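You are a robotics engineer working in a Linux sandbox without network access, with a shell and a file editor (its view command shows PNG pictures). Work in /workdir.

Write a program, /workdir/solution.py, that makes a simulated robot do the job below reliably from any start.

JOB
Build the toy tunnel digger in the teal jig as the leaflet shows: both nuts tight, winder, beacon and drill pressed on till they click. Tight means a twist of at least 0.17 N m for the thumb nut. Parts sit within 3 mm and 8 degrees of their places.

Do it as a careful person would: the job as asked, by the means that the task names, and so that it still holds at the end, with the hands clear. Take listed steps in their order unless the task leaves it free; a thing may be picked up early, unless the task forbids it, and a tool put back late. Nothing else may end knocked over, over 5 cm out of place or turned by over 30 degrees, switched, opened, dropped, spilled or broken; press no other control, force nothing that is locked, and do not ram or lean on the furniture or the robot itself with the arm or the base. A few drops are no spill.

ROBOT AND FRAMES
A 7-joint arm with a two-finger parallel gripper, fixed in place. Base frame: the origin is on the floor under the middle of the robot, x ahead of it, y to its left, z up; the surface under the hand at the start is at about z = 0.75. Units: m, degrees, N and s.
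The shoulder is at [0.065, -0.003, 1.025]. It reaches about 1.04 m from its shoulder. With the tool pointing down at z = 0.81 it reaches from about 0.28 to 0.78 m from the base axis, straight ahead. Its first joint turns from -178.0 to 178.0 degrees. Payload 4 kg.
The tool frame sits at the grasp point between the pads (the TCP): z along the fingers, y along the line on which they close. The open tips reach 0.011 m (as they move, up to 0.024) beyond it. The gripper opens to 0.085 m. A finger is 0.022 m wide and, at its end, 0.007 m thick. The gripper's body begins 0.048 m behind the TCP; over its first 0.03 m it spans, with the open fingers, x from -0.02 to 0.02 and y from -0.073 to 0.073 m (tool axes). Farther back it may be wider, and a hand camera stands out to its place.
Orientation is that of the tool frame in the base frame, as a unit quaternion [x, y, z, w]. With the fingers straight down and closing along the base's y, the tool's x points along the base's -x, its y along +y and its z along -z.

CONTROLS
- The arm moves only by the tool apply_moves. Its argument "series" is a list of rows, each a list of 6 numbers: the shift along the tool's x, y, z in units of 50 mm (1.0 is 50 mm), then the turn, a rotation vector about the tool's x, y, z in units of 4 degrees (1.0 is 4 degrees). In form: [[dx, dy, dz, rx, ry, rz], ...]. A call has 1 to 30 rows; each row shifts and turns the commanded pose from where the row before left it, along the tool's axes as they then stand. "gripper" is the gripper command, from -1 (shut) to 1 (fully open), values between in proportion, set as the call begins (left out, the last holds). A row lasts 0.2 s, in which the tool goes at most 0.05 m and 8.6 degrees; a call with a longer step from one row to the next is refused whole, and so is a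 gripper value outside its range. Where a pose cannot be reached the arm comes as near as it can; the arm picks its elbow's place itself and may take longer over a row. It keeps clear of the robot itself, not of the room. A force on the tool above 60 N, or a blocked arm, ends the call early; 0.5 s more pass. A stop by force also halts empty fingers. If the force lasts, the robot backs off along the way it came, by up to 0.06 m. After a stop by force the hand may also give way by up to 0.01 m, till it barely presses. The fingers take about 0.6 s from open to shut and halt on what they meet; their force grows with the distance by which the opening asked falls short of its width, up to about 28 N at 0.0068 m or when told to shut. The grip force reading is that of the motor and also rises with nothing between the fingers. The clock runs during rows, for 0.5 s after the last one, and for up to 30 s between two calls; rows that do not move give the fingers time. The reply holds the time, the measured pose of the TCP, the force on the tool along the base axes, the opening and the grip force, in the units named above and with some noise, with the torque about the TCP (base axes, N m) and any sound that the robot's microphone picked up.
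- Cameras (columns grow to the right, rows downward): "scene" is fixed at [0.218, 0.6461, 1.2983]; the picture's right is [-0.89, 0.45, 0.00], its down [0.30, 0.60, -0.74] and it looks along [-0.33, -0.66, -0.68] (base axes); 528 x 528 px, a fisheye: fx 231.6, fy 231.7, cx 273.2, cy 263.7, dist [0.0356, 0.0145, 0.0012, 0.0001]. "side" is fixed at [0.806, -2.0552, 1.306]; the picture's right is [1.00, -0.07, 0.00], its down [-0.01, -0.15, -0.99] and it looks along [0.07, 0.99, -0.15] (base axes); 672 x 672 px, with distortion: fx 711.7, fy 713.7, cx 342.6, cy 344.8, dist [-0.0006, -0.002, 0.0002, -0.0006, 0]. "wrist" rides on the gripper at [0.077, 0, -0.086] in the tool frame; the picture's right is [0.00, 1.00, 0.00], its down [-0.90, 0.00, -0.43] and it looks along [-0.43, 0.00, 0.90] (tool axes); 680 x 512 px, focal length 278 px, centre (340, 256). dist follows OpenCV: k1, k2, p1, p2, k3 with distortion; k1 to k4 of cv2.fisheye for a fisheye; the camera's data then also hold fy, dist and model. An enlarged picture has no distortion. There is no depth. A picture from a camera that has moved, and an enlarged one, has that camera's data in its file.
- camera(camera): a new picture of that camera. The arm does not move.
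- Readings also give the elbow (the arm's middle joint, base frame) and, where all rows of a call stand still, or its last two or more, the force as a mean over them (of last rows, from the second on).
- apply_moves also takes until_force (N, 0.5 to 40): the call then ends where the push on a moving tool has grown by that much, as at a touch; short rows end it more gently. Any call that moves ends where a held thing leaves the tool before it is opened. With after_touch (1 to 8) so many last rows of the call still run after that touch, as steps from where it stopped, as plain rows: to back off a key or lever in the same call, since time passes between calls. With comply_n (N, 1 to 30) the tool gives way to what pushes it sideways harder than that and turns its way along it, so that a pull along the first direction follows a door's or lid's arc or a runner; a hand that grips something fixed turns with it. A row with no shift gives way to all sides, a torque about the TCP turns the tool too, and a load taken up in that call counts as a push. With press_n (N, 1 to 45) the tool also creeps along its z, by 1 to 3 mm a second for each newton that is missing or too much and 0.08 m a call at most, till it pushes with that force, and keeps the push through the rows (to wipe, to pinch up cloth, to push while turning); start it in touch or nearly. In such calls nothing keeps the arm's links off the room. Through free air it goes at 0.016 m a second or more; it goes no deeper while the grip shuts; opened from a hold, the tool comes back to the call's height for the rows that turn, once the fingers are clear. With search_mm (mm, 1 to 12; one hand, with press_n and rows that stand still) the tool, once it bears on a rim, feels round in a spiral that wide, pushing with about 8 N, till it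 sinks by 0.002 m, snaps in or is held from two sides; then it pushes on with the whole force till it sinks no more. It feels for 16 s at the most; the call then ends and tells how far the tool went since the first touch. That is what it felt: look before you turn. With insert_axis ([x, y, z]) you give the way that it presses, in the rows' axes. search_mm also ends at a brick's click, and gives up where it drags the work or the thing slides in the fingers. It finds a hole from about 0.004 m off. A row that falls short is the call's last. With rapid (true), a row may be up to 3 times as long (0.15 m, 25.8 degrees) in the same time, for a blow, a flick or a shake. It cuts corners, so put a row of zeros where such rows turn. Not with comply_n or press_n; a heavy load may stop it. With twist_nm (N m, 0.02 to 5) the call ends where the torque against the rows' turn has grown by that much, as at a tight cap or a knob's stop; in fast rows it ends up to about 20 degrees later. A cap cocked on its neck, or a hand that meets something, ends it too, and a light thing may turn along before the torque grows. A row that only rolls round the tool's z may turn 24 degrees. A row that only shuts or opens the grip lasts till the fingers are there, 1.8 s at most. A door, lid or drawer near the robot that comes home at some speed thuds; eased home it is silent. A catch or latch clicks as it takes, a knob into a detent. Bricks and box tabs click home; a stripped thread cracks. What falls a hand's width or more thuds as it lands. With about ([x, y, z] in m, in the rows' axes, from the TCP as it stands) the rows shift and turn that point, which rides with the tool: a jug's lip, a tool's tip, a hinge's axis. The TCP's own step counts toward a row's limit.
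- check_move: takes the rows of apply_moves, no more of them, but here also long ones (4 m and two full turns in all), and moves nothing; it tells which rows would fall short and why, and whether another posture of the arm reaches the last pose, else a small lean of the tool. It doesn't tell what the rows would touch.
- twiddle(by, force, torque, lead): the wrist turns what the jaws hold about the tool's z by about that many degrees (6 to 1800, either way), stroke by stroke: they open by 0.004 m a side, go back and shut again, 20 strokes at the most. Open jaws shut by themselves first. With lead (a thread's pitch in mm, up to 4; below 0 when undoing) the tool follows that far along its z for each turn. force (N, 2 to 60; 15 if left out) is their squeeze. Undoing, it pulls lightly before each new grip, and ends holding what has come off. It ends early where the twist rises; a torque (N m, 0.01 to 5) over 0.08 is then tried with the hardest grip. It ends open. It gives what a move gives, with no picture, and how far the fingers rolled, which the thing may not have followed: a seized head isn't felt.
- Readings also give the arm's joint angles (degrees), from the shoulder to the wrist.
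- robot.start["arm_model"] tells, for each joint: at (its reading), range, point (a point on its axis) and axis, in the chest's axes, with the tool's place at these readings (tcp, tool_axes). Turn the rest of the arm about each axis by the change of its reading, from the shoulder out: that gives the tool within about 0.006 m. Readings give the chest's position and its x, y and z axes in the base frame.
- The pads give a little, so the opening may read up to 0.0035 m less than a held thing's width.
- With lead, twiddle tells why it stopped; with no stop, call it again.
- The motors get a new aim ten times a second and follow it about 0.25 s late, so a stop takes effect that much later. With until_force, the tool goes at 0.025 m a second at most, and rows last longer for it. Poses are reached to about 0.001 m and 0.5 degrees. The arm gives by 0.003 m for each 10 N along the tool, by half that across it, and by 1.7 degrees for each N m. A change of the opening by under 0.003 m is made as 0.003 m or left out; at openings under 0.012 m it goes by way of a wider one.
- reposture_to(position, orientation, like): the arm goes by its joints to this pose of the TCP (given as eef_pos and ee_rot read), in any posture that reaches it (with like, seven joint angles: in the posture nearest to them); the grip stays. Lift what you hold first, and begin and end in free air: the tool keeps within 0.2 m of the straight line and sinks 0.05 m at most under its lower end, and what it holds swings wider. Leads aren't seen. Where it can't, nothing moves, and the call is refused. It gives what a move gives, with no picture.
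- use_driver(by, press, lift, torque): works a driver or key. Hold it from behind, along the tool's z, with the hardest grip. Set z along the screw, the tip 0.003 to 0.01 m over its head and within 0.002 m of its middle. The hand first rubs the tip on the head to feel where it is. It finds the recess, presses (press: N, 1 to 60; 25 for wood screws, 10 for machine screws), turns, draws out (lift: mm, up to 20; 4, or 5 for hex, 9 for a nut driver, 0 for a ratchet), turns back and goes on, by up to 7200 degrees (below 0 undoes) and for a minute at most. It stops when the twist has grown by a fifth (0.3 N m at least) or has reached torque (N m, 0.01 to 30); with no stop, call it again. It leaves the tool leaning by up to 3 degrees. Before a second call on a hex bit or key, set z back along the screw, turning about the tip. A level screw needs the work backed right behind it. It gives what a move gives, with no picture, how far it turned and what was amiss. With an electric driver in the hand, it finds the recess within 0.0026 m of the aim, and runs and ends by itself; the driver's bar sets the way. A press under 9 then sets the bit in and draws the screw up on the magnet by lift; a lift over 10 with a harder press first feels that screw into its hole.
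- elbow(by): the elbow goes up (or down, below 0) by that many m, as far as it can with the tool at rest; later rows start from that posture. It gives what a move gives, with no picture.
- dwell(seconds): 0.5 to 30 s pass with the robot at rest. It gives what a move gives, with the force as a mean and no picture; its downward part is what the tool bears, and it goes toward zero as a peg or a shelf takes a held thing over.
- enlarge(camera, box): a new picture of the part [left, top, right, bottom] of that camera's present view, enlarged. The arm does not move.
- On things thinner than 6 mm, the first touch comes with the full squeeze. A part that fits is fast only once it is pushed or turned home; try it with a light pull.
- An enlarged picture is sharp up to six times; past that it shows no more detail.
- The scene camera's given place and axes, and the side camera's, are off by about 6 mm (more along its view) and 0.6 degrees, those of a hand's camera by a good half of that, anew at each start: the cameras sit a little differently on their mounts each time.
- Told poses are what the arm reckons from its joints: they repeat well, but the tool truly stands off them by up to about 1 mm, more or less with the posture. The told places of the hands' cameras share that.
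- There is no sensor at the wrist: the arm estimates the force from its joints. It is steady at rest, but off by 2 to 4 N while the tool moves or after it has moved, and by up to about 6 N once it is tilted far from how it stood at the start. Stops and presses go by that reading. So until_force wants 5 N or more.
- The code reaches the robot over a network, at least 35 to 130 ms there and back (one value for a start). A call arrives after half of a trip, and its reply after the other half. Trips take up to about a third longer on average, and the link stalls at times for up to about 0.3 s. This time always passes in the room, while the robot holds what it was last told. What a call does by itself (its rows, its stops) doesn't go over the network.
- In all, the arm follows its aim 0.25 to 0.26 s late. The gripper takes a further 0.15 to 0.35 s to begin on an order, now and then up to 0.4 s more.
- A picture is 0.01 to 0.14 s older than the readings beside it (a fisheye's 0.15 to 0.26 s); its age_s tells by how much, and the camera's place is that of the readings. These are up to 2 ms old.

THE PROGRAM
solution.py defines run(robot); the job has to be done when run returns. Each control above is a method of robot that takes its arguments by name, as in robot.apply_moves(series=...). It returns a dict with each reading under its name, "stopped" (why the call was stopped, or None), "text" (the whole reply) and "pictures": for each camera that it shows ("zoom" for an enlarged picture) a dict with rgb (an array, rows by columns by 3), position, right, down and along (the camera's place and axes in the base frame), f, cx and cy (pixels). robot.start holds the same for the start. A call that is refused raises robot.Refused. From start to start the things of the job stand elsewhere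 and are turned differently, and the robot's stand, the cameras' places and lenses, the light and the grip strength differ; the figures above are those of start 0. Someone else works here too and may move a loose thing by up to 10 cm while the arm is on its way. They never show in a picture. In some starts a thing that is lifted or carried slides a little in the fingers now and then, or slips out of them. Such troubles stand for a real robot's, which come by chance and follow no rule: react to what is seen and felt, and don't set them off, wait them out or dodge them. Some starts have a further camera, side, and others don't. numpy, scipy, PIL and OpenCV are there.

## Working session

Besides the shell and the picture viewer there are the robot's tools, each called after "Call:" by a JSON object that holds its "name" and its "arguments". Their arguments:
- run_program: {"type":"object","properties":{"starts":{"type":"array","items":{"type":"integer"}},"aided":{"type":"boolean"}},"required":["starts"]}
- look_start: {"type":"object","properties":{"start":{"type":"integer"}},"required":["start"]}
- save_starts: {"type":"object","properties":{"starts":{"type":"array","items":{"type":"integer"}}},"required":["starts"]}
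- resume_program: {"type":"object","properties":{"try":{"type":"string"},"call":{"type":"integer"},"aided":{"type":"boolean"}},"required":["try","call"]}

Start 0 reads:
clock: 0.0
eef_pos: [0.277, 0.3935, 1.0]
ee_rot: [-0.001, 1.0, 0.001, 0.0]
wrist_force: [0.0, 0.0, 0.0]
torque: [0.0, 0.0, 0.0]
gripper_width: 0.0851
grasp_force: 0.0
joint angles: [60.5, 21.4, -0.6, 88.5, 0.2, 70.0, 118.9]
elbow: [0.14, 0.1309, 1.4171]
chest position: [-0.0001, 0.0, 1.0248]
chest axes: [[1.0, 0.0004, 0.0], [-0.0004, 1.0, 0.0], [0.0, 0.0, 1.0]]
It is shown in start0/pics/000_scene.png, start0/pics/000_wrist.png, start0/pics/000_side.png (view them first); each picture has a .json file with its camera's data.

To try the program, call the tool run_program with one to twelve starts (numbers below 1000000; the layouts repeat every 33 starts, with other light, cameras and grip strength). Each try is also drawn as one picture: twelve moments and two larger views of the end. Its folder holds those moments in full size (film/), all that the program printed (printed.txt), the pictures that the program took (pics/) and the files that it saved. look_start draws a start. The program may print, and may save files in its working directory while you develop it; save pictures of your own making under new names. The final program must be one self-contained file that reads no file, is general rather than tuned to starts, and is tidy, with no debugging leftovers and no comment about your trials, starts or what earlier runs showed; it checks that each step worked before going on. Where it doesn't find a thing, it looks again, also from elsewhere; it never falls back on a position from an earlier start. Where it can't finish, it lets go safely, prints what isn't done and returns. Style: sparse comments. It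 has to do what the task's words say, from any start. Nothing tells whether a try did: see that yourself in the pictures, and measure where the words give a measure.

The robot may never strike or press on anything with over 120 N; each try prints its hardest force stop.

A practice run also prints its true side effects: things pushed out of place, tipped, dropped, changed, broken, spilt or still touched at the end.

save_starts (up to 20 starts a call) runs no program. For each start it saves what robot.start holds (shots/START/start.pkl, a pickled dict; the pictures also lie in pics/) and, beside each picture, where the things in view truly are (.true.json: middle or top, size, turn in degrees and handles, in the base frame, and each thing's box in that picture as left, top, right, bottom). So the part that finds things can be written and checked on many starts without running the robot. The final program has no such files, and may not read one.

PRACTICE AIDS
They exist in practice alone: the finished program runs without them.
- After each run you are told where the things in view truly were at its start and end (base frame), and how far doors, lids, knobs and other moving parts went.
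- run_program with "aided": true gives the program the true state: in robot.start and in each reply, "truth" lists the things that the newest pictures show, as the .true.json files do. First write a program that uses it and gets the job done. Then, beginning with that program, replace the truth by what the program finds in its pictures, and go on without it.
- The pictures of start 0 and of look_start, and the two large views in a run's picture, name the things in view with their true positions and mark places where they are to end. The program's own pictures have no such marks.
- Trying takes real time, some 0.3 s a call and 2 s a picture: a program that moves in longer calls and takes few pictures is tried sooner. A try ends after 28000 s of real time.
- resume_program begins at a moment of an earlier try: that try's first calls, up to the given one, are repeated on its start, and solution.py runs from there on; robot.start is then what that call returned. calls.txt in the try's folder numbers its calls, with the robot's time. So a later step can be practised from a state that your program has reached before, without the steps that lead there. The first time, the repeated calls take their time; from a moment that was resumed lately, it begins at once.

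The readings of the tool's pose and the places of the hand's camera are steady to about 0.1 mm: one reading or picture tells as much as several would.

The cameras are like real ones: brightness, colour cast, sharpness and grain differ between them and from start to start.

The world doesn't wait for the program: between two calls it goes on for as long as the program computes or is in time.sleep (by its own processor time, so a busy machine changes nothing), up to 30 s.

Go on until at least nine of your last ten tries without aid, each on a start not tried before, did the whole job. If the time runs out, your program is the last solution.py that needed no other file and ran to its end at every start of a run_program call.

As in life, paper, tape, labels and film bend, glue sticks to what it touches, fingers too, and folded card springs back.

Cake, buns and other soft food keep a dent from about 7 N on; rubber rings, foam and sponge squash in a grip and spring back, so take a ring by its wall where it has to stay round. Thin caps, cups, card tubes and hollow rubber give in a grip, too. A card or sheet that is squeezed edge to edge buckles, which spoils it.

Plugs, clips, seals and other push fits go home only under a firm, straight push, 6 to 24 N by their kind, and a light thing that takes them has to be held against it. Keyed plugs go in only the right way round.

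```bash
cd /workdir; ls -laR . | head -60; nproc; python3 --version
```

```text
.:
total 16
drwxr-xr-x  4 agent agent 4096 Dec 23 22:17 .
drwxr-xr-x 22 root  root  4096 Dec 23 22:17 ..
drwxr-xr-x  2 agent agent 4096 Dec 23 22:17 pics
drwxr-xr-x  3 agent agent 4096 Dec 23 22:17 start0

./pics:
total 8
drwxr-xr-x 2 agent agent 4096 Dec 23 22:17 .
drwxr-xr-x 4 agent agent 4096 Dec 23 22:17 ..

./start0:
total 12
drwxr-xr-x 3 agent agent 4096 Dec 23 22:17 .
drwxr-xr-x 4 agent agent 4096 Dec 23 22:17 ..
drwxr-xr-x 2 agent agent 4096 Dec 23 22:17 pics

./start0/pics:
total 1544
drwxr-xr-x 2 agent agent   4096 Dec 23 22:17 .
drwxr-xr-x 3 agent agent   4096 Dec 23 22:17 ..
-rw-r--r-- 1 agent agent    271 Jan  1  1970 000_scene.json
-rw-r--r-- 1 agent agent 431538 Jan  1  1970 000_scene.png
-rw-r--r-- 1 agent agent    274 Jan  1  1970 000_side.json
-rw-r--r-- 1 agent agent 635553 Jan  1  1970 000_side.png
-rw-r--r-- 1 agent agent    195 Jan  1  1970 000_wrist.json
-rw-r--r-- 1 agent agent 484552 Jan  1  1970 000_wrist.png
2
Python 3.13.15
```

View /workdir/start0/pics/000_scene.png

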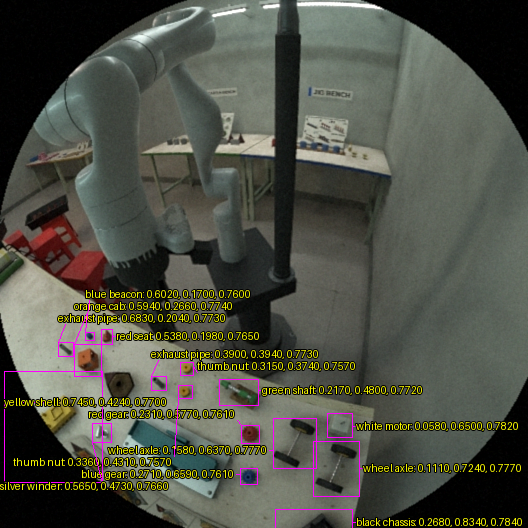

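View /workdir/start0/pics/000_wrist.png

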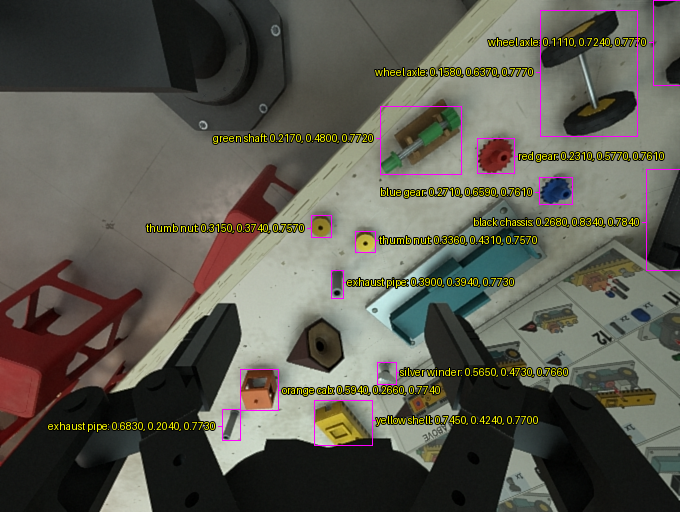

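View /workdir/start0/pics/000_side.png

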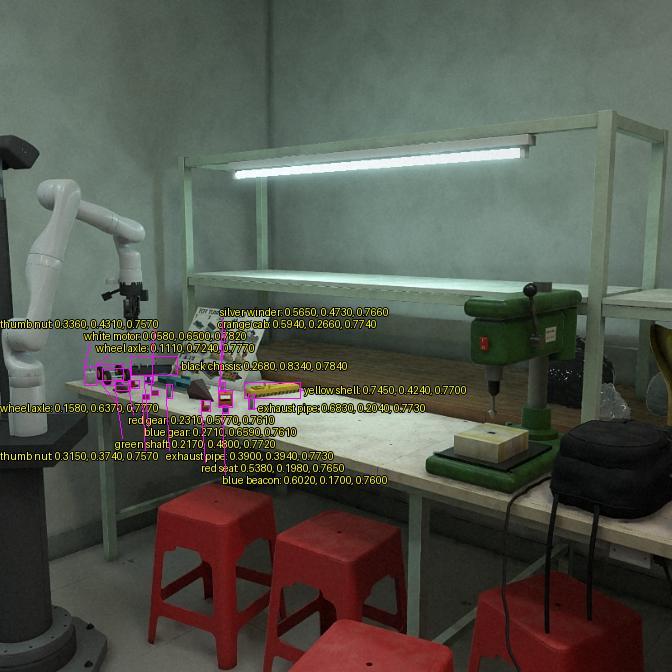

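Call:
{"name": "save_starts", "arguments": {"starts": [0,1,2,3,4,5,6,7,8,9,10,11,12,13,14,15,16,17,18,19]}}

```text
shots/0: start.pkl, pics/000_scene.true.json, pics/000_wrist.true.json, pics/000_side.true.json
shots/1: start.pkl, pics/000_scene.true.json, pics/000_wrist.true.json, pics/000_side.true.json
shots/2: start.pkl, pics/000_scene.true.json, pics/000_wrist.true.json, pics/000_side.true.json
shots/3: start.pkl, pics/000_scene.true.json, pics/000_wrist.true.json, pics/000_side.true.json
shots/4: start.pkl, pics/000_scene.true.json, pics/000_wrist.true.json, pics/000_side.true.json
shots/5: start.pkl, pics/000_scene.true.json, pics/000_wrist.true.json, pics/000_side.true.json
shots/6: start.pkl, pics/000_scene.true.json, pics/000_wrist.true.json, pics/000_side.true.json
shots/7: start.pkl, pics/000_scene.true.json, pics/000_wrist.true.json, pics/000_side.true.json
shots/8: start.pkl, pics/000_scene.true.json, pics/000_wrist.true.json, pics/000_side.true.json
shots/9: start.pkl, pics/000_scene.true.json, pics/000_wrist.true.json, pics/000_side.true.json
shots/10: start.pkl, pics/000_scene.true.json, pics/000_wrist.true.json, pics/000_side.true.json
shots/11: start.pkl, pics/000_scene.true.json, pics/000_wrist.true.json, pics/000_side.true.json
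shots/12: start.pkl, pics/000_scene.true.json, pics/000_wrist.true.json, pics/000_side.true.json
shots/13: start.pkl, pics/000_scene.true.json, pics/000_wrist.true.json, pics/000_side.true.json
shots/14: start.pkl, pics/000_scene.true.json, pics/000_wrist.true.json, pics/000_side.true.json
shots/15: start.pkl, pics/000_scene.true.json, pics/000_wrist.true.json, pics/000_side.true.json
shots/16: start.pkl, pics/000_scene.true.json, pics/000_wrist.true.json, pics/000_side.true.json
shots/17: start.pkl, pics/000_scene.true.json, pics/000_wrist.true.json, pics/000_side.true.json
shots/18: start.pkl, pics/000_scene.true.json, pics/000_wrist.true.json, pics/000_side.true.json
shots/19: start.pkl, pics/000_scene.true.json, pics/000_wrist.true.json, pics/000_side.true.json
```

```bash
cd /workdir; cat start0/pics/*.json; ls shots/0 shots/0/*; cat shots/0/pics/*wrist*.true.json
```

```text
{"position": [0.218, 0.6461, 1.2983], "right": [-0.8942, 0.4476, 0.0], "down": [0.3028, 0.6049, -0.7365], "along": [-0.3297, -0.6586, -0.6764], "f": 231.6, "cx": 273.2, "cy": 263.7, "fy": 231.7, "dist": [0.0356, 0.0145, 0.0012, 0.0001], "model": "fisheye", "age_s": 0.18}{"position": [0.806, -2.0552, 1.306], "right": [0.9973, -0.074, 0.0], "down": [-0.0113, -0.1526, -0.9882], "along": [0.0731, 0.9855, -0.153], "f": 711.7, "cx": 342.6, "cy": 344.8, "fy": 713.7, "dist": [-0.0006, -0.002, 0.0002, -0.0006, 0], "model": "radial", "age_s": 0.101}{"position": [0.2001, 0.3926, 1.0866], "right": [-0.0014, 1.0, 0.0014], "down": [0.9028, 0.0006, 0.4301], "along": [0.4301, 0.0018, -0.9028], "f": 277.7, "cx": 340.0, "cy": 256.0, "age_s": 0.044}shots/0/start.pkl

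shots/0:
pics
start.pkl

shots/0/pics:
000_scene.json
000_scene.png
000_scene.true.json
000_side.json
000_side.png
000_side.true.json
000_wrist.json
000_wrist.png
000_wrist.true.json
{"time_s": 0.0, "things": [{"name": "black chassis", "centre": [0.268, 0.834, 0.784], "size": [0.19, 0.056, 0.069], "yaw": -171.0, "tilt": 0, "foot_top_z": [0.75, 0.819], "box": [646, 169, 680, 270]}, {"name": "wheel axle", "centre": [0.111, 0.724, 0.777], "size": [0.054, 0.088, 0.054], "yaw": -54.0, "tilt": 9, "foot_top_z": [0.746, 0.808], "box": [653, 0, 680, 85]}, {"name": "wheel axle", "centre": [0.158, 0.637, 0.777], "size": [0.054, 0.088, 0.054], "yaw": -54.0, "tilt": 9, "foot_top_z": [0.746, 0.808], "box": [540, 10, 637, 136]}, {"name": "white motor", "centre": [0.058, 0.65, 0.782], "size": [0.036, 0.032, 0.065], "yaw": -49.0, "tilt": 0, "foot_top_z": [0.75, 0.815]}, {"name": "red gear", "centre": [0.231, 0.577, 0.761], "size": [0.035, 0.035, 0.022], "yaw": 28.0, "tilt": 0, "foot_top_z": [0.75, 0.772], "box": [477, 138, 514, 173]}, {"name": "blue gear", "centre": [0.271, 0.659, 0.761], "size": [0.028, 0.028, 0.022], "yaw": 176.0, "tilt": 0, "foot_top_z": [0.75, 0.772], "box": [539, 177, 572, 204]}, {"name": "green shaft", "centre": [0.217, 0.48, 0.772], "size": [0.022, 0.022, 0.088], "yaw": 37.0, "tilt": 90, "foot_top_z": [0.759, 0.785], "box": [380, 106, 461, 174]}, {"name": "yellow shell", "centre": [0.745, 0.424, 0.77], "size": [0.19, 0.056, 0.04], "yaw": -151.0, "tilt": 0, "foot_top_z": [0.75, 0.79], "box": [314, 400, 372, 445]}, {"name": "exhaust pipe", "centre": [0.39, 0.394, 0.773], "size": [0.017, 0.016, 0.046], "yaw": 77.0, "tilt": 0, "foot_top_z": [0.75, 0.796], "box": [331, 270, 343, 298]}, {"name": "exhaust pipe", "centre": [0.683, 0.204, 0.773], "size": [0.017, 0.016, 0.046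], "yaw": -155.0, "tilt": 0, "foot_top_z": [0.75, 0.796], "box": [222, 409, 240, 440]}, {"name": "red seat", "centre": [0.538, 0.198, 0.765], "size": [0.024, 0.024, 0.03], "yaw": -5.0, "tilt": 0, "foot_top_z": [0.75, 0.78]}, {"name": "orange cab", "centre": [0.594, 0.266, 0.774], "size": [0.044, 0.044, 0.048], "yaw": 95.0, "tilt": 0, "foot_top_z": [0.75, 0.798], "box": [240, 369, 278, 410]}, {"name": "thumb nut", "centre": [0.315, 0.374, 0.757], "size": [0.025, 0.024, 0.014], "yaw": -78.0, "tilt": 0, "foot_top_z": [0.75, 0.764], "box": [311, 215, 331, 237]}, {"name": "thumb nut", "centre": [0.336, 0.431, 0.757], "size": [0.025, 0.024, 0.014], "yaw": 73.0, "tilt": 0, "foot_top_z": [0.75, 0.764], "box": [355, 231, 375, 252]}, {"name": "blue beacon", "centre": [0.602, 0.17, 0.76], "size": [0.018, 0.018, 0.02], "yaw": 70.0, "tilt": 0, "foot_top_z": [0.75, 0.77]}, {"name": "silver winder", "centre": [0.565, 0.473, 0.766], "size": [0.03, 0.017, 0.032], "yaw": 68.0, "tilt": 0, "foot_top_z": [0.75, 0.782], "box": [377, 362, 396, 384]}]}
```

```bash
cd /workdir; python3 -c "
import pickle,json
d=pickle.load(open('shots/0/start.pkl','rb'))
for k,v in d.items():
    if k=='pictures':
        for c,p in v.items(): print(c,{a:(b if a!='rgb' else b.shape) for a,b in p.items()})
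    else: print(k,repr(v))
"
python3 - <<'E'
import json,pickle
for s in range(20):
    d=pickle.load(open(f'/workdir/shots/{s}/start.pkl','rb'))
    print(s,d['eef_pos'],d['ee_rot'],list(d['pictures']),d.get('chest position'), d['pictures']['wrist']['f'], d['pictures']['scene']['position'])
E
cat shots/0/pics/000_scene.true.json; pip list 2>/dev/null
```

```text
stopped None
text 'clock: 0.0\neef_pos: [0.277, 0.3935, 1.0]\nee_rot: [-0.001, 1.0, 0.001, 0.0]\nwrist_force: [0.0, 0.0, 0.0]\ntorque: [0.0, 0.0, 0.0]\ngripper_width: 0.0851\ngrasp_force: 0.0\njoint angles: [60.5, 21.4, -0.6, 88.5, 0.2, 70.0, 118.9]\nelbow: [0.14, 0.1309, 1.4171]\nchest position: [-0.0001, 0.0, 1.0248]\nchest axes: [[1.0, 0.0004, 0.0], [-0.0004, 1.0, 0.0], [0.0, 0.0, 1.0]]'
clock 0.0
eef_pos [0.277, 0.3935, 1.0]
ee_rot [-0.001, 1.0, 0.001, 0.0]
wrist_force [0.0, 0.0, 0.0]
torque [0.0, 0.0, 0.0]
gripper_width 0.0851
grasp_force 0.0
joint angles [60.5, 21.4, -0.6, 88.5, 0.2, 70.0, 118.9]
elbow [0.14, 0.1309, 1.4171]
chest position [-0.0001, 0.0, 1.0248]
chest axes [[1.0, 0.0004, 0.0], [-0.0004, 1.0, 0.0], [0.0, 0.0, 1.0]]
scene {'position': array([0.218 , 0.6461, 1.2983]), 'right': array([-0.8942,  0.4476,  0.    ]), 'down': array([ 0.3028,  0.6049, -0.7365]), 'along': array([-0.3297, -0.6586, -0.6764]), 'f': 231.6, 'cx': 273.2, 'cy': 263.7, 'fy': 231.7, 'dist': array([0.0356, 0.0145, 0.0012, 0.0001]), 'model': 'fisheye', 'age_s': 0.18, 'rgb': (528, 528, 3)}
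wrist {'position': array([0.2001, 0.3926, 1.0866]), 'right': array([-0.0014,  1.    ,  0.0014]), 'down': array([9.028e-01, 6.000e-04, 4.301e-01]), 'along': array([ 0.4301,  0.0018, -0.9028]), 'f': 277.7, 'cx': 340.0, 'cy': 256.0, 'age_s': 0.044, 'rgb': (512, 680, 3)}
side {'position': array([ 0.806 , -2.0552,  1.306 ]), 'right': array([ 0.9973, -0.074 ,  0.    ]), 'down': array([-0.0113, -0.1526, -0.9882]), 'along': array([ 0.0731,  0.9855, -0.153 ]), 'f': 711.7, 'cx': 342.6, 'cy': 344.8, 'fy': 713.7, 'dist': array([-0.0006, -0.002 ,  0.0002, -0.0006,  0.    ]), 'model': 'radial', 'age_s': 0.101, 'rgb': (672, 672, 3)}
arm_model {'at': [60.52, 21.38, -0.59, 88.51, 0.23, 70.04, 118.91], 'range': [[-175.0, 175.0], [-126.0, 126.0], [-175.0, 175.0], [2.0, 145.0], [-175.0, 175.0], [-117.0, 117.0], [-175.0, 175.0]], 'point': [[0.06, 0.0, -0.1284], [0.0647, -0.0026, 0.0], [0.108, 0.061, 0.1959], [0.1401, 0.1308, 0.3918], [0.2291, 0.3056, 0.321], [0.2771, 0.3929, 0.2849], [0.277, 0.3932, 0.1175]], 'axis': [[0.0, 0.0, 1.0], [-0.8705, 0.4922, 0.0], [-0.1794, -0.3173, -0.9312], [-0.8752, 0.4838, 0.0038], [-0.4538, -0.8236, 0.3402], [-0.8758, 0.4826, 0.0], [-0.0006, -0.0011, 1.0]], 'slides': [False, False, False, False, False, False, False], 'tcp': [0.2771, 0.3933, -0.0246], 'tool_axes': [[-1.0, -0.001, -0.0006], [-0.001, 1.0, 0.0011], [0.0006, 0.0011, -1.0]]}
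0 [0.277, 0.3935, 1.0] [-0.001, 1.0, 0.001, 0.0] ['scene', 'wrist', 'side'] [-0.0001, 0.0, 1.0248] 277.7 [0.218  0.6461 1.2983]
1 [0.3191, 0.2962, 1.095] [-0.001, 1.0, -0.001, 0.0] ['scene', 'wrist', 'side'] [-0.0001, -0.0, 1.0248] 277.7 [0.0538 0.5    1.2984]
2 [0.4558, 0.0609, 1.1025] [0.0, 1.0, 0.0, 0.0] ['scene', 'wrist', 'side'] [-0.0, -0.0, 1.0248] 277.7 [0.402  0.6486 1.4575]
3 [0.3782, 0.3546, 1.0203] [0.0, 1.0, 0.0, 0.0] ['scene', 'wrist', 'side'] [0.0, -0.0001, 1.0248] 277.7 [0.2188 0.649  1.4572]
4 [0.4963, 0.0505, 1.0649] [0.0, 1.0, 0.0, 0.0] ['scene', 'wrist', 'side'] [-0.0001, -0.0001, 1.0248] 277.7 [ 0.3985 -0.4959  1.2989]
5 [0.4119, 0.3205, 1.0926] [0.0, 1.0, 0.001, 0.0] ['scene', 'wrist', 'side'] [-0.0, 0.0002, 1.0246] 277.7 [0.2183 0.4989 1.4617]
6 [0.3977, 0.2396, 1.0664] [-0.001, 1.0, 0.0, 0.0] ['scene', 'wrist', 'side'] [0.0, -0.0, 1.0248] 277.7 [0.0528 0.501  1.3022]
7 [0.1666, 0.3971, 1.0248] [0.0, 1.0, 0.0, 0.001] ['scene', 'wrist', 'side'] [0.0, -0.0001, 1.0249] 277.7 [0.2215 0.6516 1.4619]
8 [0.4191, 0.325, 1.0168] [-0.001, 1.0, 0.001, 0.0] ['scene', 'wrist', 'side'] [-0.0, 0.0002, 1.0248] 277.7 [0.3985 0.6456 1.4637]
9 [0.4005, 0.2258, 1.084] [0.0, 1.0, 0.0, 0.0] ['scene', 'wrist', 'side'] [0.0, -0.0001, 1.0248] 277.7 [0.2181 0.6477 1.4578]
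10 [0.2741, 0.3689, 1.1095] [0.0, 1.0, 0.0, 0.0] ['scene', 'wrist', 'side'] [0.0, 0.0001, 1.0248] 277.7 [ 0.3966 -0.6469  1.4585]
11 [0.5368, -0.0866, 1.0342] [0.0, 1.0, 0.0, 0.0] ['scene', 'wrist', 'side'] [0.0, 0.0, 1.0248] 277.7 [0.397  0.6464 1.4594]
12 [0.1637, 0.4296, 1.0286] [0.0, 1.0, 0.001, 0.0] ['scene', 'wrist', 'side'] [0.0001, -0.0001, 1.0248] 277.7 [0.0501 0.6509 1.457 ]
13 [0.2758, 0.3677, 1.0607] [0.0, 1.0, 0.0, 0.0] ['scene', 'wrist', 'side'] [-0.0001, -0.0002, 1.0248] 277.7 [0.2185 0.6494 1.2972]
14 [0.3115, 0.3452, 1.0038] [0.0, 1.0, 0.0, 0.0] ['scene', 'wrist', 'side'] [0.0001, 0.0001, 1.0247] 277.7 [0.3979 0.496  1.459 ]
15 [0.4272, 0.1615, 1.0136] [0.001, 1.0, 0.0, 0.0] ['scene', 'wrist', 'side'] [-0.0001, 0.0001, 1.0249] 277.7 [0.2222 0.6452 1.3047]
16 [0.4593, 0.291, 1.0552] [0.001, 1.0, 0.001, 0.001] ['scene', 'wrist', 'side'] [-0.0001, -0.0001, 1.0249] 277.7 [ 0.2191 -0.6449  1.46  ]
17 [0.0718, 0.4508, 1.0759] [0.001, 1.0, 0.001, 0.001] ['scene', 'wrist', 'side'] [0.0001, 0.0, 1.0247] 277.7 [0.4009 0.6497 1.4614]
18 [0.2968, 0.3138, 1.0493] [0.0, 1.0, 0.0, 0.0] ['scene', 'wrist', 'side'] [-0.0002, 0.0001, 1.0249] 277.7 [ 0.4025 -0.6447  1.4626]
19 [0.4509, 0.3036, 1.0598] [-0.001, 1.0, 0.0, 0.001] ['scene', 'wrist', 'side'] [-0.0, 0.0001, 1.0248] 277.7 [0.3978 0.4974 1.458 ]
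{"time_s": 0.0, "things": [{"name": "black chassis", "centre": [0.268, 0.834, 0.784], "size": [0.19, 0.056, 0.069], "yaw": -171.0, "tilt": 0, "foot_top_z": [0.75, 0.819], "box": [275, 509, 352, 546]}, {"name": "wheel axle", "centre": [0.111, 0.724, 0.777], "size": [0.054, 0.088, 0.054], "yaw": -54.0, "tilt": 9, "foot_top_z": [0.746, 0.808], "box": [313, 441, 359, 496]}, {"name": "wheel axle", "centre": [0.158, 0.637, 0.777], "size": [0.054, 0.088, 0.054], "yaw": -54.0, "tilt": 9, "foot_top_z": [0.746, 0.808], "box": [273, 418, 316, 468]}, {"name": "white motor", "centre": [0.058, 0.65, 0.782], "size": [0.036, 0.032, 0.065], "yaw": -49.0, "tilt": 0, "foot_top_z": [0.75, 0.815], "box": [327, 413, 352, 437]}, {"name": "red gear", "centre": [0.231, 0.577, 0.761], "size": [0.035, 0.035, 0.022], "yaw": 28.0, "tilt": 0, "foot_top_z": [0.75, 0.772], "box": [241, 425, 259, 443]}, {"name": "blue gear", "centre": [0.271, 0.659, 0.761], "size": [0.028, 0.028, 0.022], "yaw": 176.0, "tilt": 0, "foot_top_z": [0.75, 0.772], "box": [240, 468, 257, 484]}, {"name": "green shaft", "centre": [0.217, 0.48, 0.772], "size": [0.022, 0.022, 0.088], "yaw": 37.0, "tilt": 90, "foot_top_z": [0.759, 0.785], "box": [219, 379, 258, 405]}, {"name": "yellow shell", "centre": [0.745, 0.424, 0.77], "size": [0.19, 0.056, 0.04], "yaw": -151.0, "tilt": 0, "foot_top_z": [0.75, 0.79], "box": [4, 371, 102, 482]}, {"name": "exhaust pipe", "centre": [0.39, 0.394, 0.773], "size": [0.017, 0.016, 0.046], "yaw": 77.0, "tilt": 0, "foot_top_z": [0.75, 0.796], "box": [151, 376, 166, 390]}, {"name": "exhaust pipe", "centre": [0.683, 0.204, 0.773], "size": [0.017, 0.016, 0.046], "yaw": -155.0, "tilt": 0, "foot_top_z": [0.75, 0.796], "box": [58, 342, 73, 356]}, {"name": "red seat", "centre": [0.538, 0.198, 0.765], "size": [0.024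, 0.024, 0.03], "yaw": -5.0, "tilt": 0, "foot_top_z": [0.75, 0.78], "box": [101, 329, 112, 344]}, {"name": "orange cab", "centre": [0.594, 0.266, 0.774], "size": [0.044, 0.044, 0.048], "yaw": 95.0, "tilt": 0, "foot_top_z": [0.75, 0.798], "box": [74, 344, 101, 376]}, {"name": "thumb nut", "centre": [0.315, 0.374, 0.757], "size": [0.025, 0.024, 0.014], "yaw": -78.0, "tilt": 0, "foot_top_z": [0.75, 0.764], "box": [180, 362, 193, 375]}, {"name": "thumb nut", "centre": [0.336, 0.431, 0.757], "size": [0.025, 0.024, 0.014], "yaw": 73.0, "tilt": 0, "foot_top_z": [0.75, 0.764], "box": [178, 385, 192, 398]}, {"name": "blue beacon", "centre": [0.602, 0.17, 0.76], "size": [0.018, 0.018, 0.02], "yaw": 70.0, "tilt": 0, "foot_top_z": [0.75, 0.77], "box": [85, 332, 94, 340]}, {"name": "silver winder", "centre": [0.565, 0.473, 0.766], "size": [0.03, 0.017, 0.032], "yaw": 68.0, "tilt": 0, "foot_top_z": [0.75, 0.782], "box": [92, 423, 111, 442]}]}
```

```bash
cd /workdir; python3 - <<'E'
from PIL import Image
W=Image.new('RGB',(680*3,512*3))
for i in range(9):
    W.paste(Image.open(f'shots/{i}/pics/000_wrist.png'),((i%3)*680,(i//3)*512))
W.save('pics/m_wrist.png')
W=Image.new('RGB',(528*3,528*3))
for i in range(9):
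    W.paste(Image.open(f'shots/{i}/pics/000_scene.png'),((i%3)*528,(i//3)*528))
W.save('pics/m_scene.png')
E
```

```text
(no output)
```

View /workdir/pics/m_wrist.png

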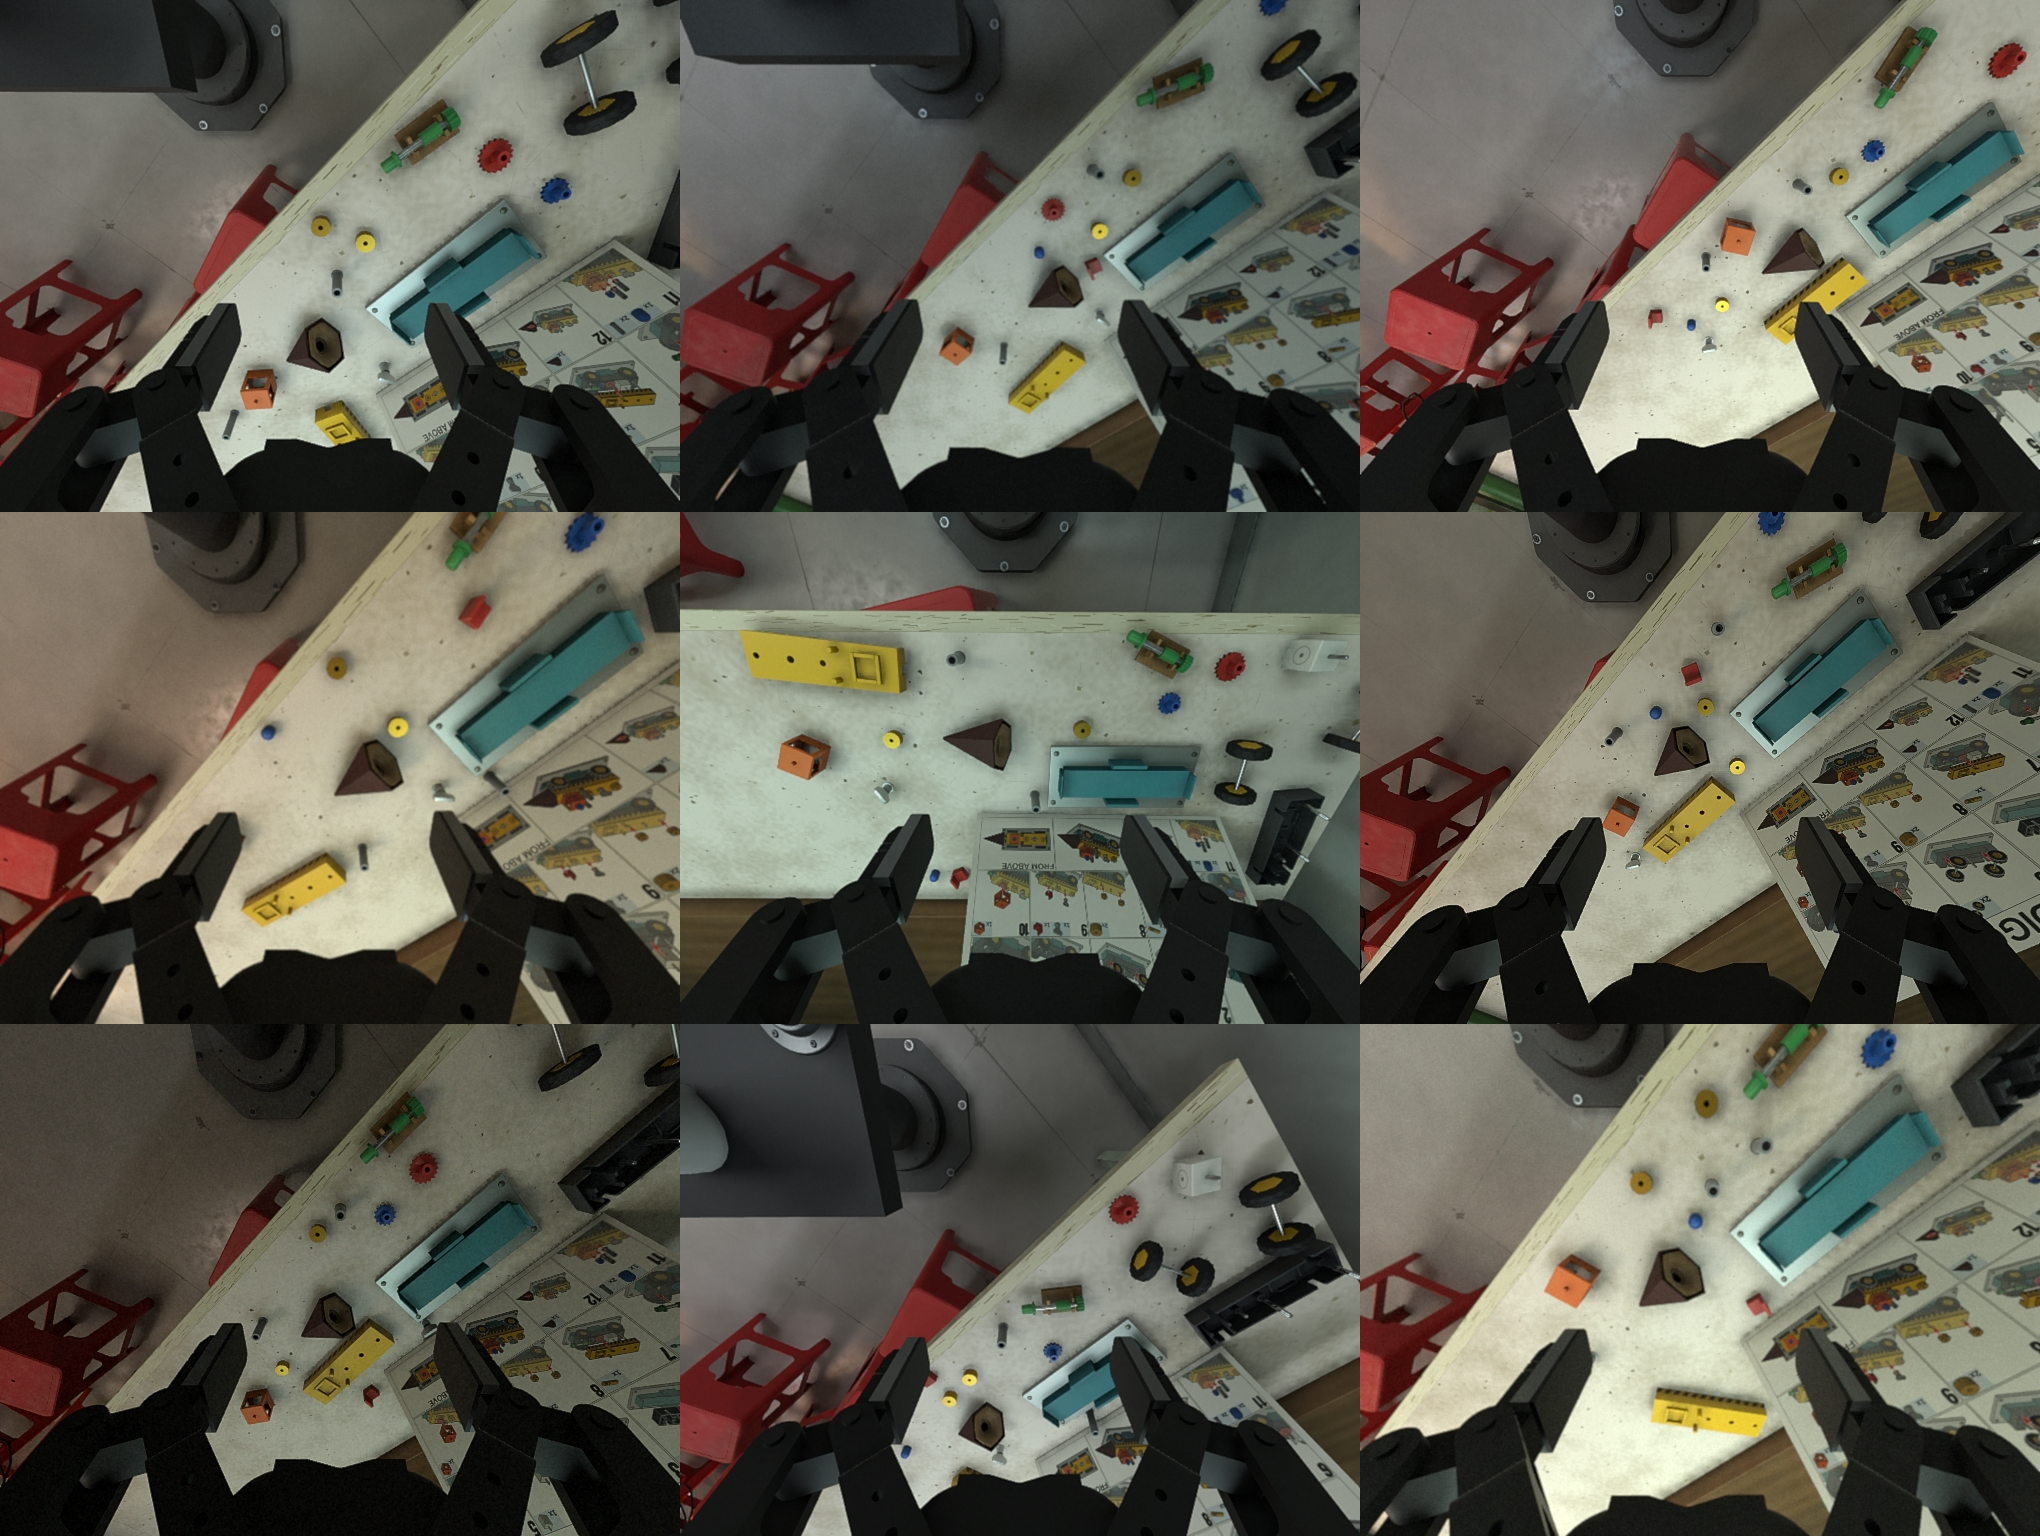

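View /workdir/pics/m_scene.png

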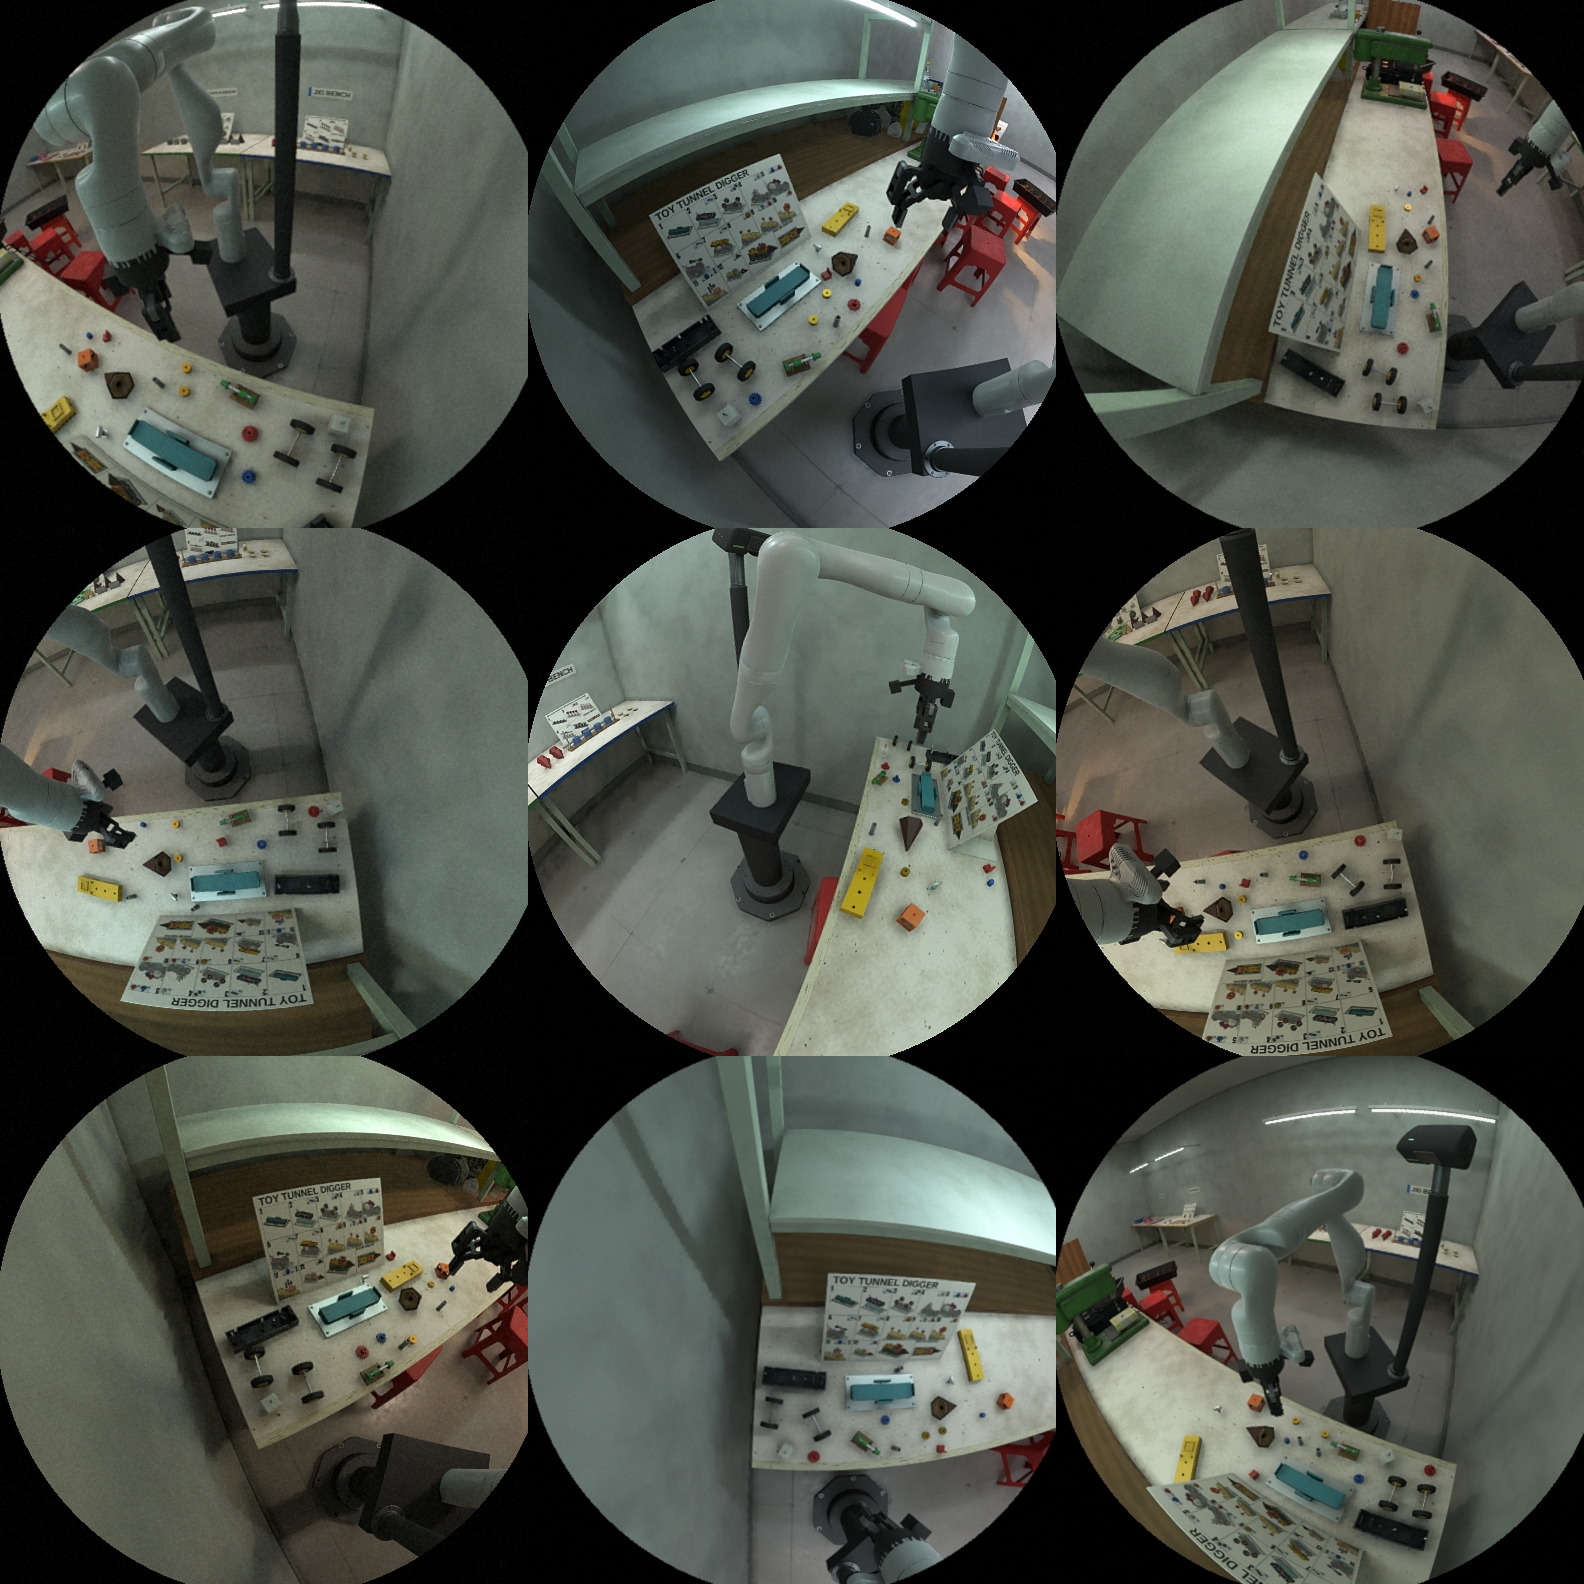

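Call:
{"name": "save_starts", "arguments": {"starts": [20,21,22,23,24,25,26,27,28,29,30,31,32,33,34,35]}}

```text
shots/20: start.pkl, pics/000_scene.true.json, pics/000_wrist.true.json, pics/000_side.true.json
shots/21: start.pkl, pics/000_scene.true.json, pics/000_wrist.true.json, pics/000_side.true.json
shots/22: start.pkl, pics/000_scene.true.json, pics/000_wrist.true.json, pics/000_side.true.json
shots/23: start.pkl, pics/000_scene.true.json, pics/000_wrist.true.json, pics/000_side.true.json
shots/24: start.pkl, pics/000_scene.true.json, pics/000_wrist.true.json, pics/000_side.true.json
shots/25: start.pkl, pics/000_scene.true.json, pics/000_wrist.true.json, pics/000_side.true.json
shots/26: start.pkl, pics/000_scene.true.json, pics/000_wrist.true.json, pics/000_side.true.json
shots/27: start.pkl, pics/000_scene.true.json, pics/000_wrist.true.json, pics/000_side.true.json
shots/28: start.pkl, pics/000_scene.true.json, pics/000_wrist.true.json, pics/000_side.true.json
shots/29: start.pkl, pics/000_scene.true.json, pics/000_wrist.true.json, pics/000_side.true.json
shots/30: start.pkl, pics/000_scene.true.json, pics/000_wrist.true.json, pics/000_side.true.json
shots/31: start.pkl, pics/000_scene.true.json, pics/000_wrist.true.json, pics/000_side.true.json
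shots/32: start.pkl, pics/000_scene.true.json, pics/000_wrist.true.json, pics/000_side.true.json
shots/33: start.pkl, pics/000_scene.true.json, pics/000_wrist.true.json, pics/000_side.true.json
shots/34: start.pkl, pics/000_scene.true.json, pics/000_wrist.true.json, pics/000_side.true.json
shots/35: start.pkl, pics/000_scene.true.json, pics/000_wrist.true.json, pics/000_side.true.json
```

```bash
cd /workdir; cat > solution.py <<'E'
import numpy as np
def run(robot):
    print(robot.start.get('truth'))
    for box in ([280,200,480,320],[290,215,380,285],[380,215,470,285],[285,260,375,320],[370,260,460,320]):
        r=robot.enlarge(camera='scene',box=box)
        print(r['text'], {k:(v if k!='rgb' else v.shape) for k,v in r['pictures']['zoom'].items()})
    r=robot.enlarge(camera='wrist',box=[300,200,413,285])
    print(r['text'], {k:(v if k!='rgb' else v.shape) for k,v in r['pictures']['zoom'].items()})
    r=robot.apply_moves(series=[[0,0,-0.2,0,0,0]])
    print(r)
E
```

```text
(no output)
```

Call:
{"name": "run_program", "arguments": {"starts": [7], "aided": true}}

```text
start 7: the program ran to its end; ended at 1 s after 7 calls; force stops 0; side effects: none; picture: runs/003_start7/film.png
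truly, at the start (base frame, m): black chassis middle [0.273, 0.74, 0.784], turned -49.0 degrees; wheel axle middle [0.155, 0.71, 0.777], turned -54.0 degrees; wheel axle middle [0.226, 0.597, 0.777], turned -18.0 degrees; white motor middle [0.109, 0.602, 0.782], turned -165.0 degrees; red gear middle [0.152, 0.531, 0.761], turned -1.0 degrees; blue gear middle [0.381, 0.451, 0.761], turned 35.0 degrees; green shaft middle [0.285, 0.443, 0.772], turned 7.0 degrees; yellow shell middle [0.773, 0.338, 0.77], turned 50.0 degrees; exhaust pipe middle [0.525, 0.527, 0.773], turned 56.0 degrees; exhaust pipe middle [0.335, 0.37, 0.773], turned 59.0 degrees; red seat middle [0.436, 0.238, 0.765], turned 39.0 degrees; orange cab middle [0.735, 0.113, 0.774], turned 1.0 degrees; thumb nut middle [0.484, 0.271, 0.757], turned -28.0 degrees; thumb nut middle [0.434, 0.311, 0.757], turned -106.0 degrees; blue beacon middle [0.631, 0.167, 0.76], turned 42.0 degrees; silver winder middle [0.629, 0.356, 0.766], turned -119.0 degrees
truly, at the end (base frame, m): black chassis middle [0.273, 0.74, 0.784], turned -49.0 degrees; wheel axle middle [0.155, 0.71, 0.777], turned -54.0 degrees; wheel axle middle [0.226, 0.597, 0.777], turned -18.0 degrees; white motor middle [0.109, 0.602, 0.782], turned -165.0 degrees; red gear middle [0.152, 0.531, 0.761], turned -1.0 degrees; blue gear middle [0.381, 0.451, 0.761], turned 35.0 degrees; green shaft middle [0.285, 0.443, 0.772], turned 7.0 degrees; yellow shell middle [0.773, 0.338, 0.77], turned 50.0 degrees; exhaust pipe middle [0.525, 0.527, 0.773], turned 56.0 degrees; exhaust pipe middle [0.335, 0.37, 0.773], turned 59.0 degrees; red seat middle [0.436, 0.238, 0.765], turned 39.0 degrees; orange cab middle [0.735, 0.113, 0.774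], turned 1.0 degrees; thumb nut middle [0.484, 0.271, 0.757], turned -28.0 degrees; thumb nut middle [0.434, 0.311, 0.757], turned -106.0 degrees; blue beacon middle [0.631, 0.167, 0.76], turned 42.0 degrees; silver winder middle [0.629, 0.356, 0.766], turned -119.0 degrees
105.2], 'elbow': [0.0931, 0.103, 1.431], "joints allow a turn about the tool's z of": [220.0, -80.0], 'chest position': [0.0, -0.0001, 1.0249], 'chest axes': [[1.0, 0.0, 0.0], [0.0, 1.0, 0.0], [0.0, 0.0, 1.0]], 'truth': [{'name': 'black chassis', 'centre': [0.273, 0.74, 0.784], 'size': [0.19, 0.056, 0.069], 'yaw': -49.0, 'tilt': 0, 'foot_top_z': [0.75, 0.819]}, {'name': 'wheel axle', 'centre': [0.155, 0.71, 0.777], 'size': [0.054, 0.088, 0.054], 'yaw': -54.0, 'tilt': 9, 'foot_top_z': [0.746, 0.808]}, {'name': 'wheel axle', 'centre': [0.226, 0.597, 0.777], 'size': [0.054, 0.088, 0.054], 'yaw': -18.0, 'tilt': 9, 'foot_top_z': [0.746, 0.808]}, {'name': 'white motor', 'centre': [0.109, 0.602, 0.782], 'size': [0.036, 0.032, 0.065], 'yaw': -165.0, 'tilt': 0, 'foot_top_z': [0.75, 0.815]}, {'name': 'red gear', 'centre': [0.152, 0.531, 0.761], 'size': [0.035, 0.035, 0.022], 'yaw': -1.0, 'tilt': 0, 'foot_top_z': [0.75, 0.772]}, {'name': 'blue gear', 'centre': [0.381, 0.451, 0.761], 'size': [0.028, 0.028, 0.022], 'yaw': 35.0, 'tilt': 0, 'foot_top_z': [0.75, 0.772]}, {'name': 'green shaft', 'centre': [0.285, 0.443, 0.772], 'size': [0.022, 0.022, 0.088], 'yaw': 7.0, 'tilt': 90, 'foot_top_z': [0.759, 0.785]}, {'name': 'yellow shell', 'centre': [0.773, 0.338, 0.77], 'size': [0.19, 0.056, 0.04], 'yaw': 50.0, 'tilt': 0, 'foot_top_z': [0.75, 0.79]}, {'name': 'exhaust pipe', 'centre': [0.525, 0.527, 0.773], 'size': [0.017, 0.016, 0.046], 'yaw': 56.0, 'tilt': 0, 'foot_top_z': [0.75, 0.796]}, {'name': 'exhaust pipe', 'centre':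 [0.335, 0.37, 0.773], 'size': [0.017, 0.016, 0.046], 'yaw': 59.0, 'tilt': 0, 'foot_top_z': [0.75, 0.796]}, {'name': 'red seat', 'centre': [0.436, 0.238, 0.765], 'size': [0.024, 0.024, 0.03], 'yaw': 39.0, 'tilt': 0, 'foot_top_z': [0.75, 0.78]}, {'name': 'orange cab', 'centre': [0.735, 0.113, 0.774], 'size': [0.044, 0.044, 0.048], 'yaw': 1.0, 'tilt': 0, 'foot_top_z': [0.75, 0.798]}, {'name': 'thumb nut', 'centre': [0.484, 0.271, 0.757], 'size': [0.025, 0.024, 0.014], 'yaw': -28.0, 'tilt': 0, 'foot_top_z': [0.75, 0.764]}, {'name': 'thumb nut', 'centre': [0.434, 0.311, 0.757], 'size': [0.025, 0.024, 0.014], 'yaw': -106.0, 'tilt': 0, 'foot_top_z': [0.75, 0.764]}, {'name': 'blue beacon', 'centre': [0.631, 0.167, 0.76], 'size': [0.018, 0.018, 0.02], 'yaw': 42.0, 'tilt': 0, 'foot_top_z': [0.75, 0.77]}, {'name': 'silver winder', 'centre': [0.629, 0.356, 0.766], 'size': [0.03, 0.017, 0.032], 'yaw': -119.0, 'tilt': 0, 'foot_top_z': [0.75, 0.782]}], 'pictures': {}}
```

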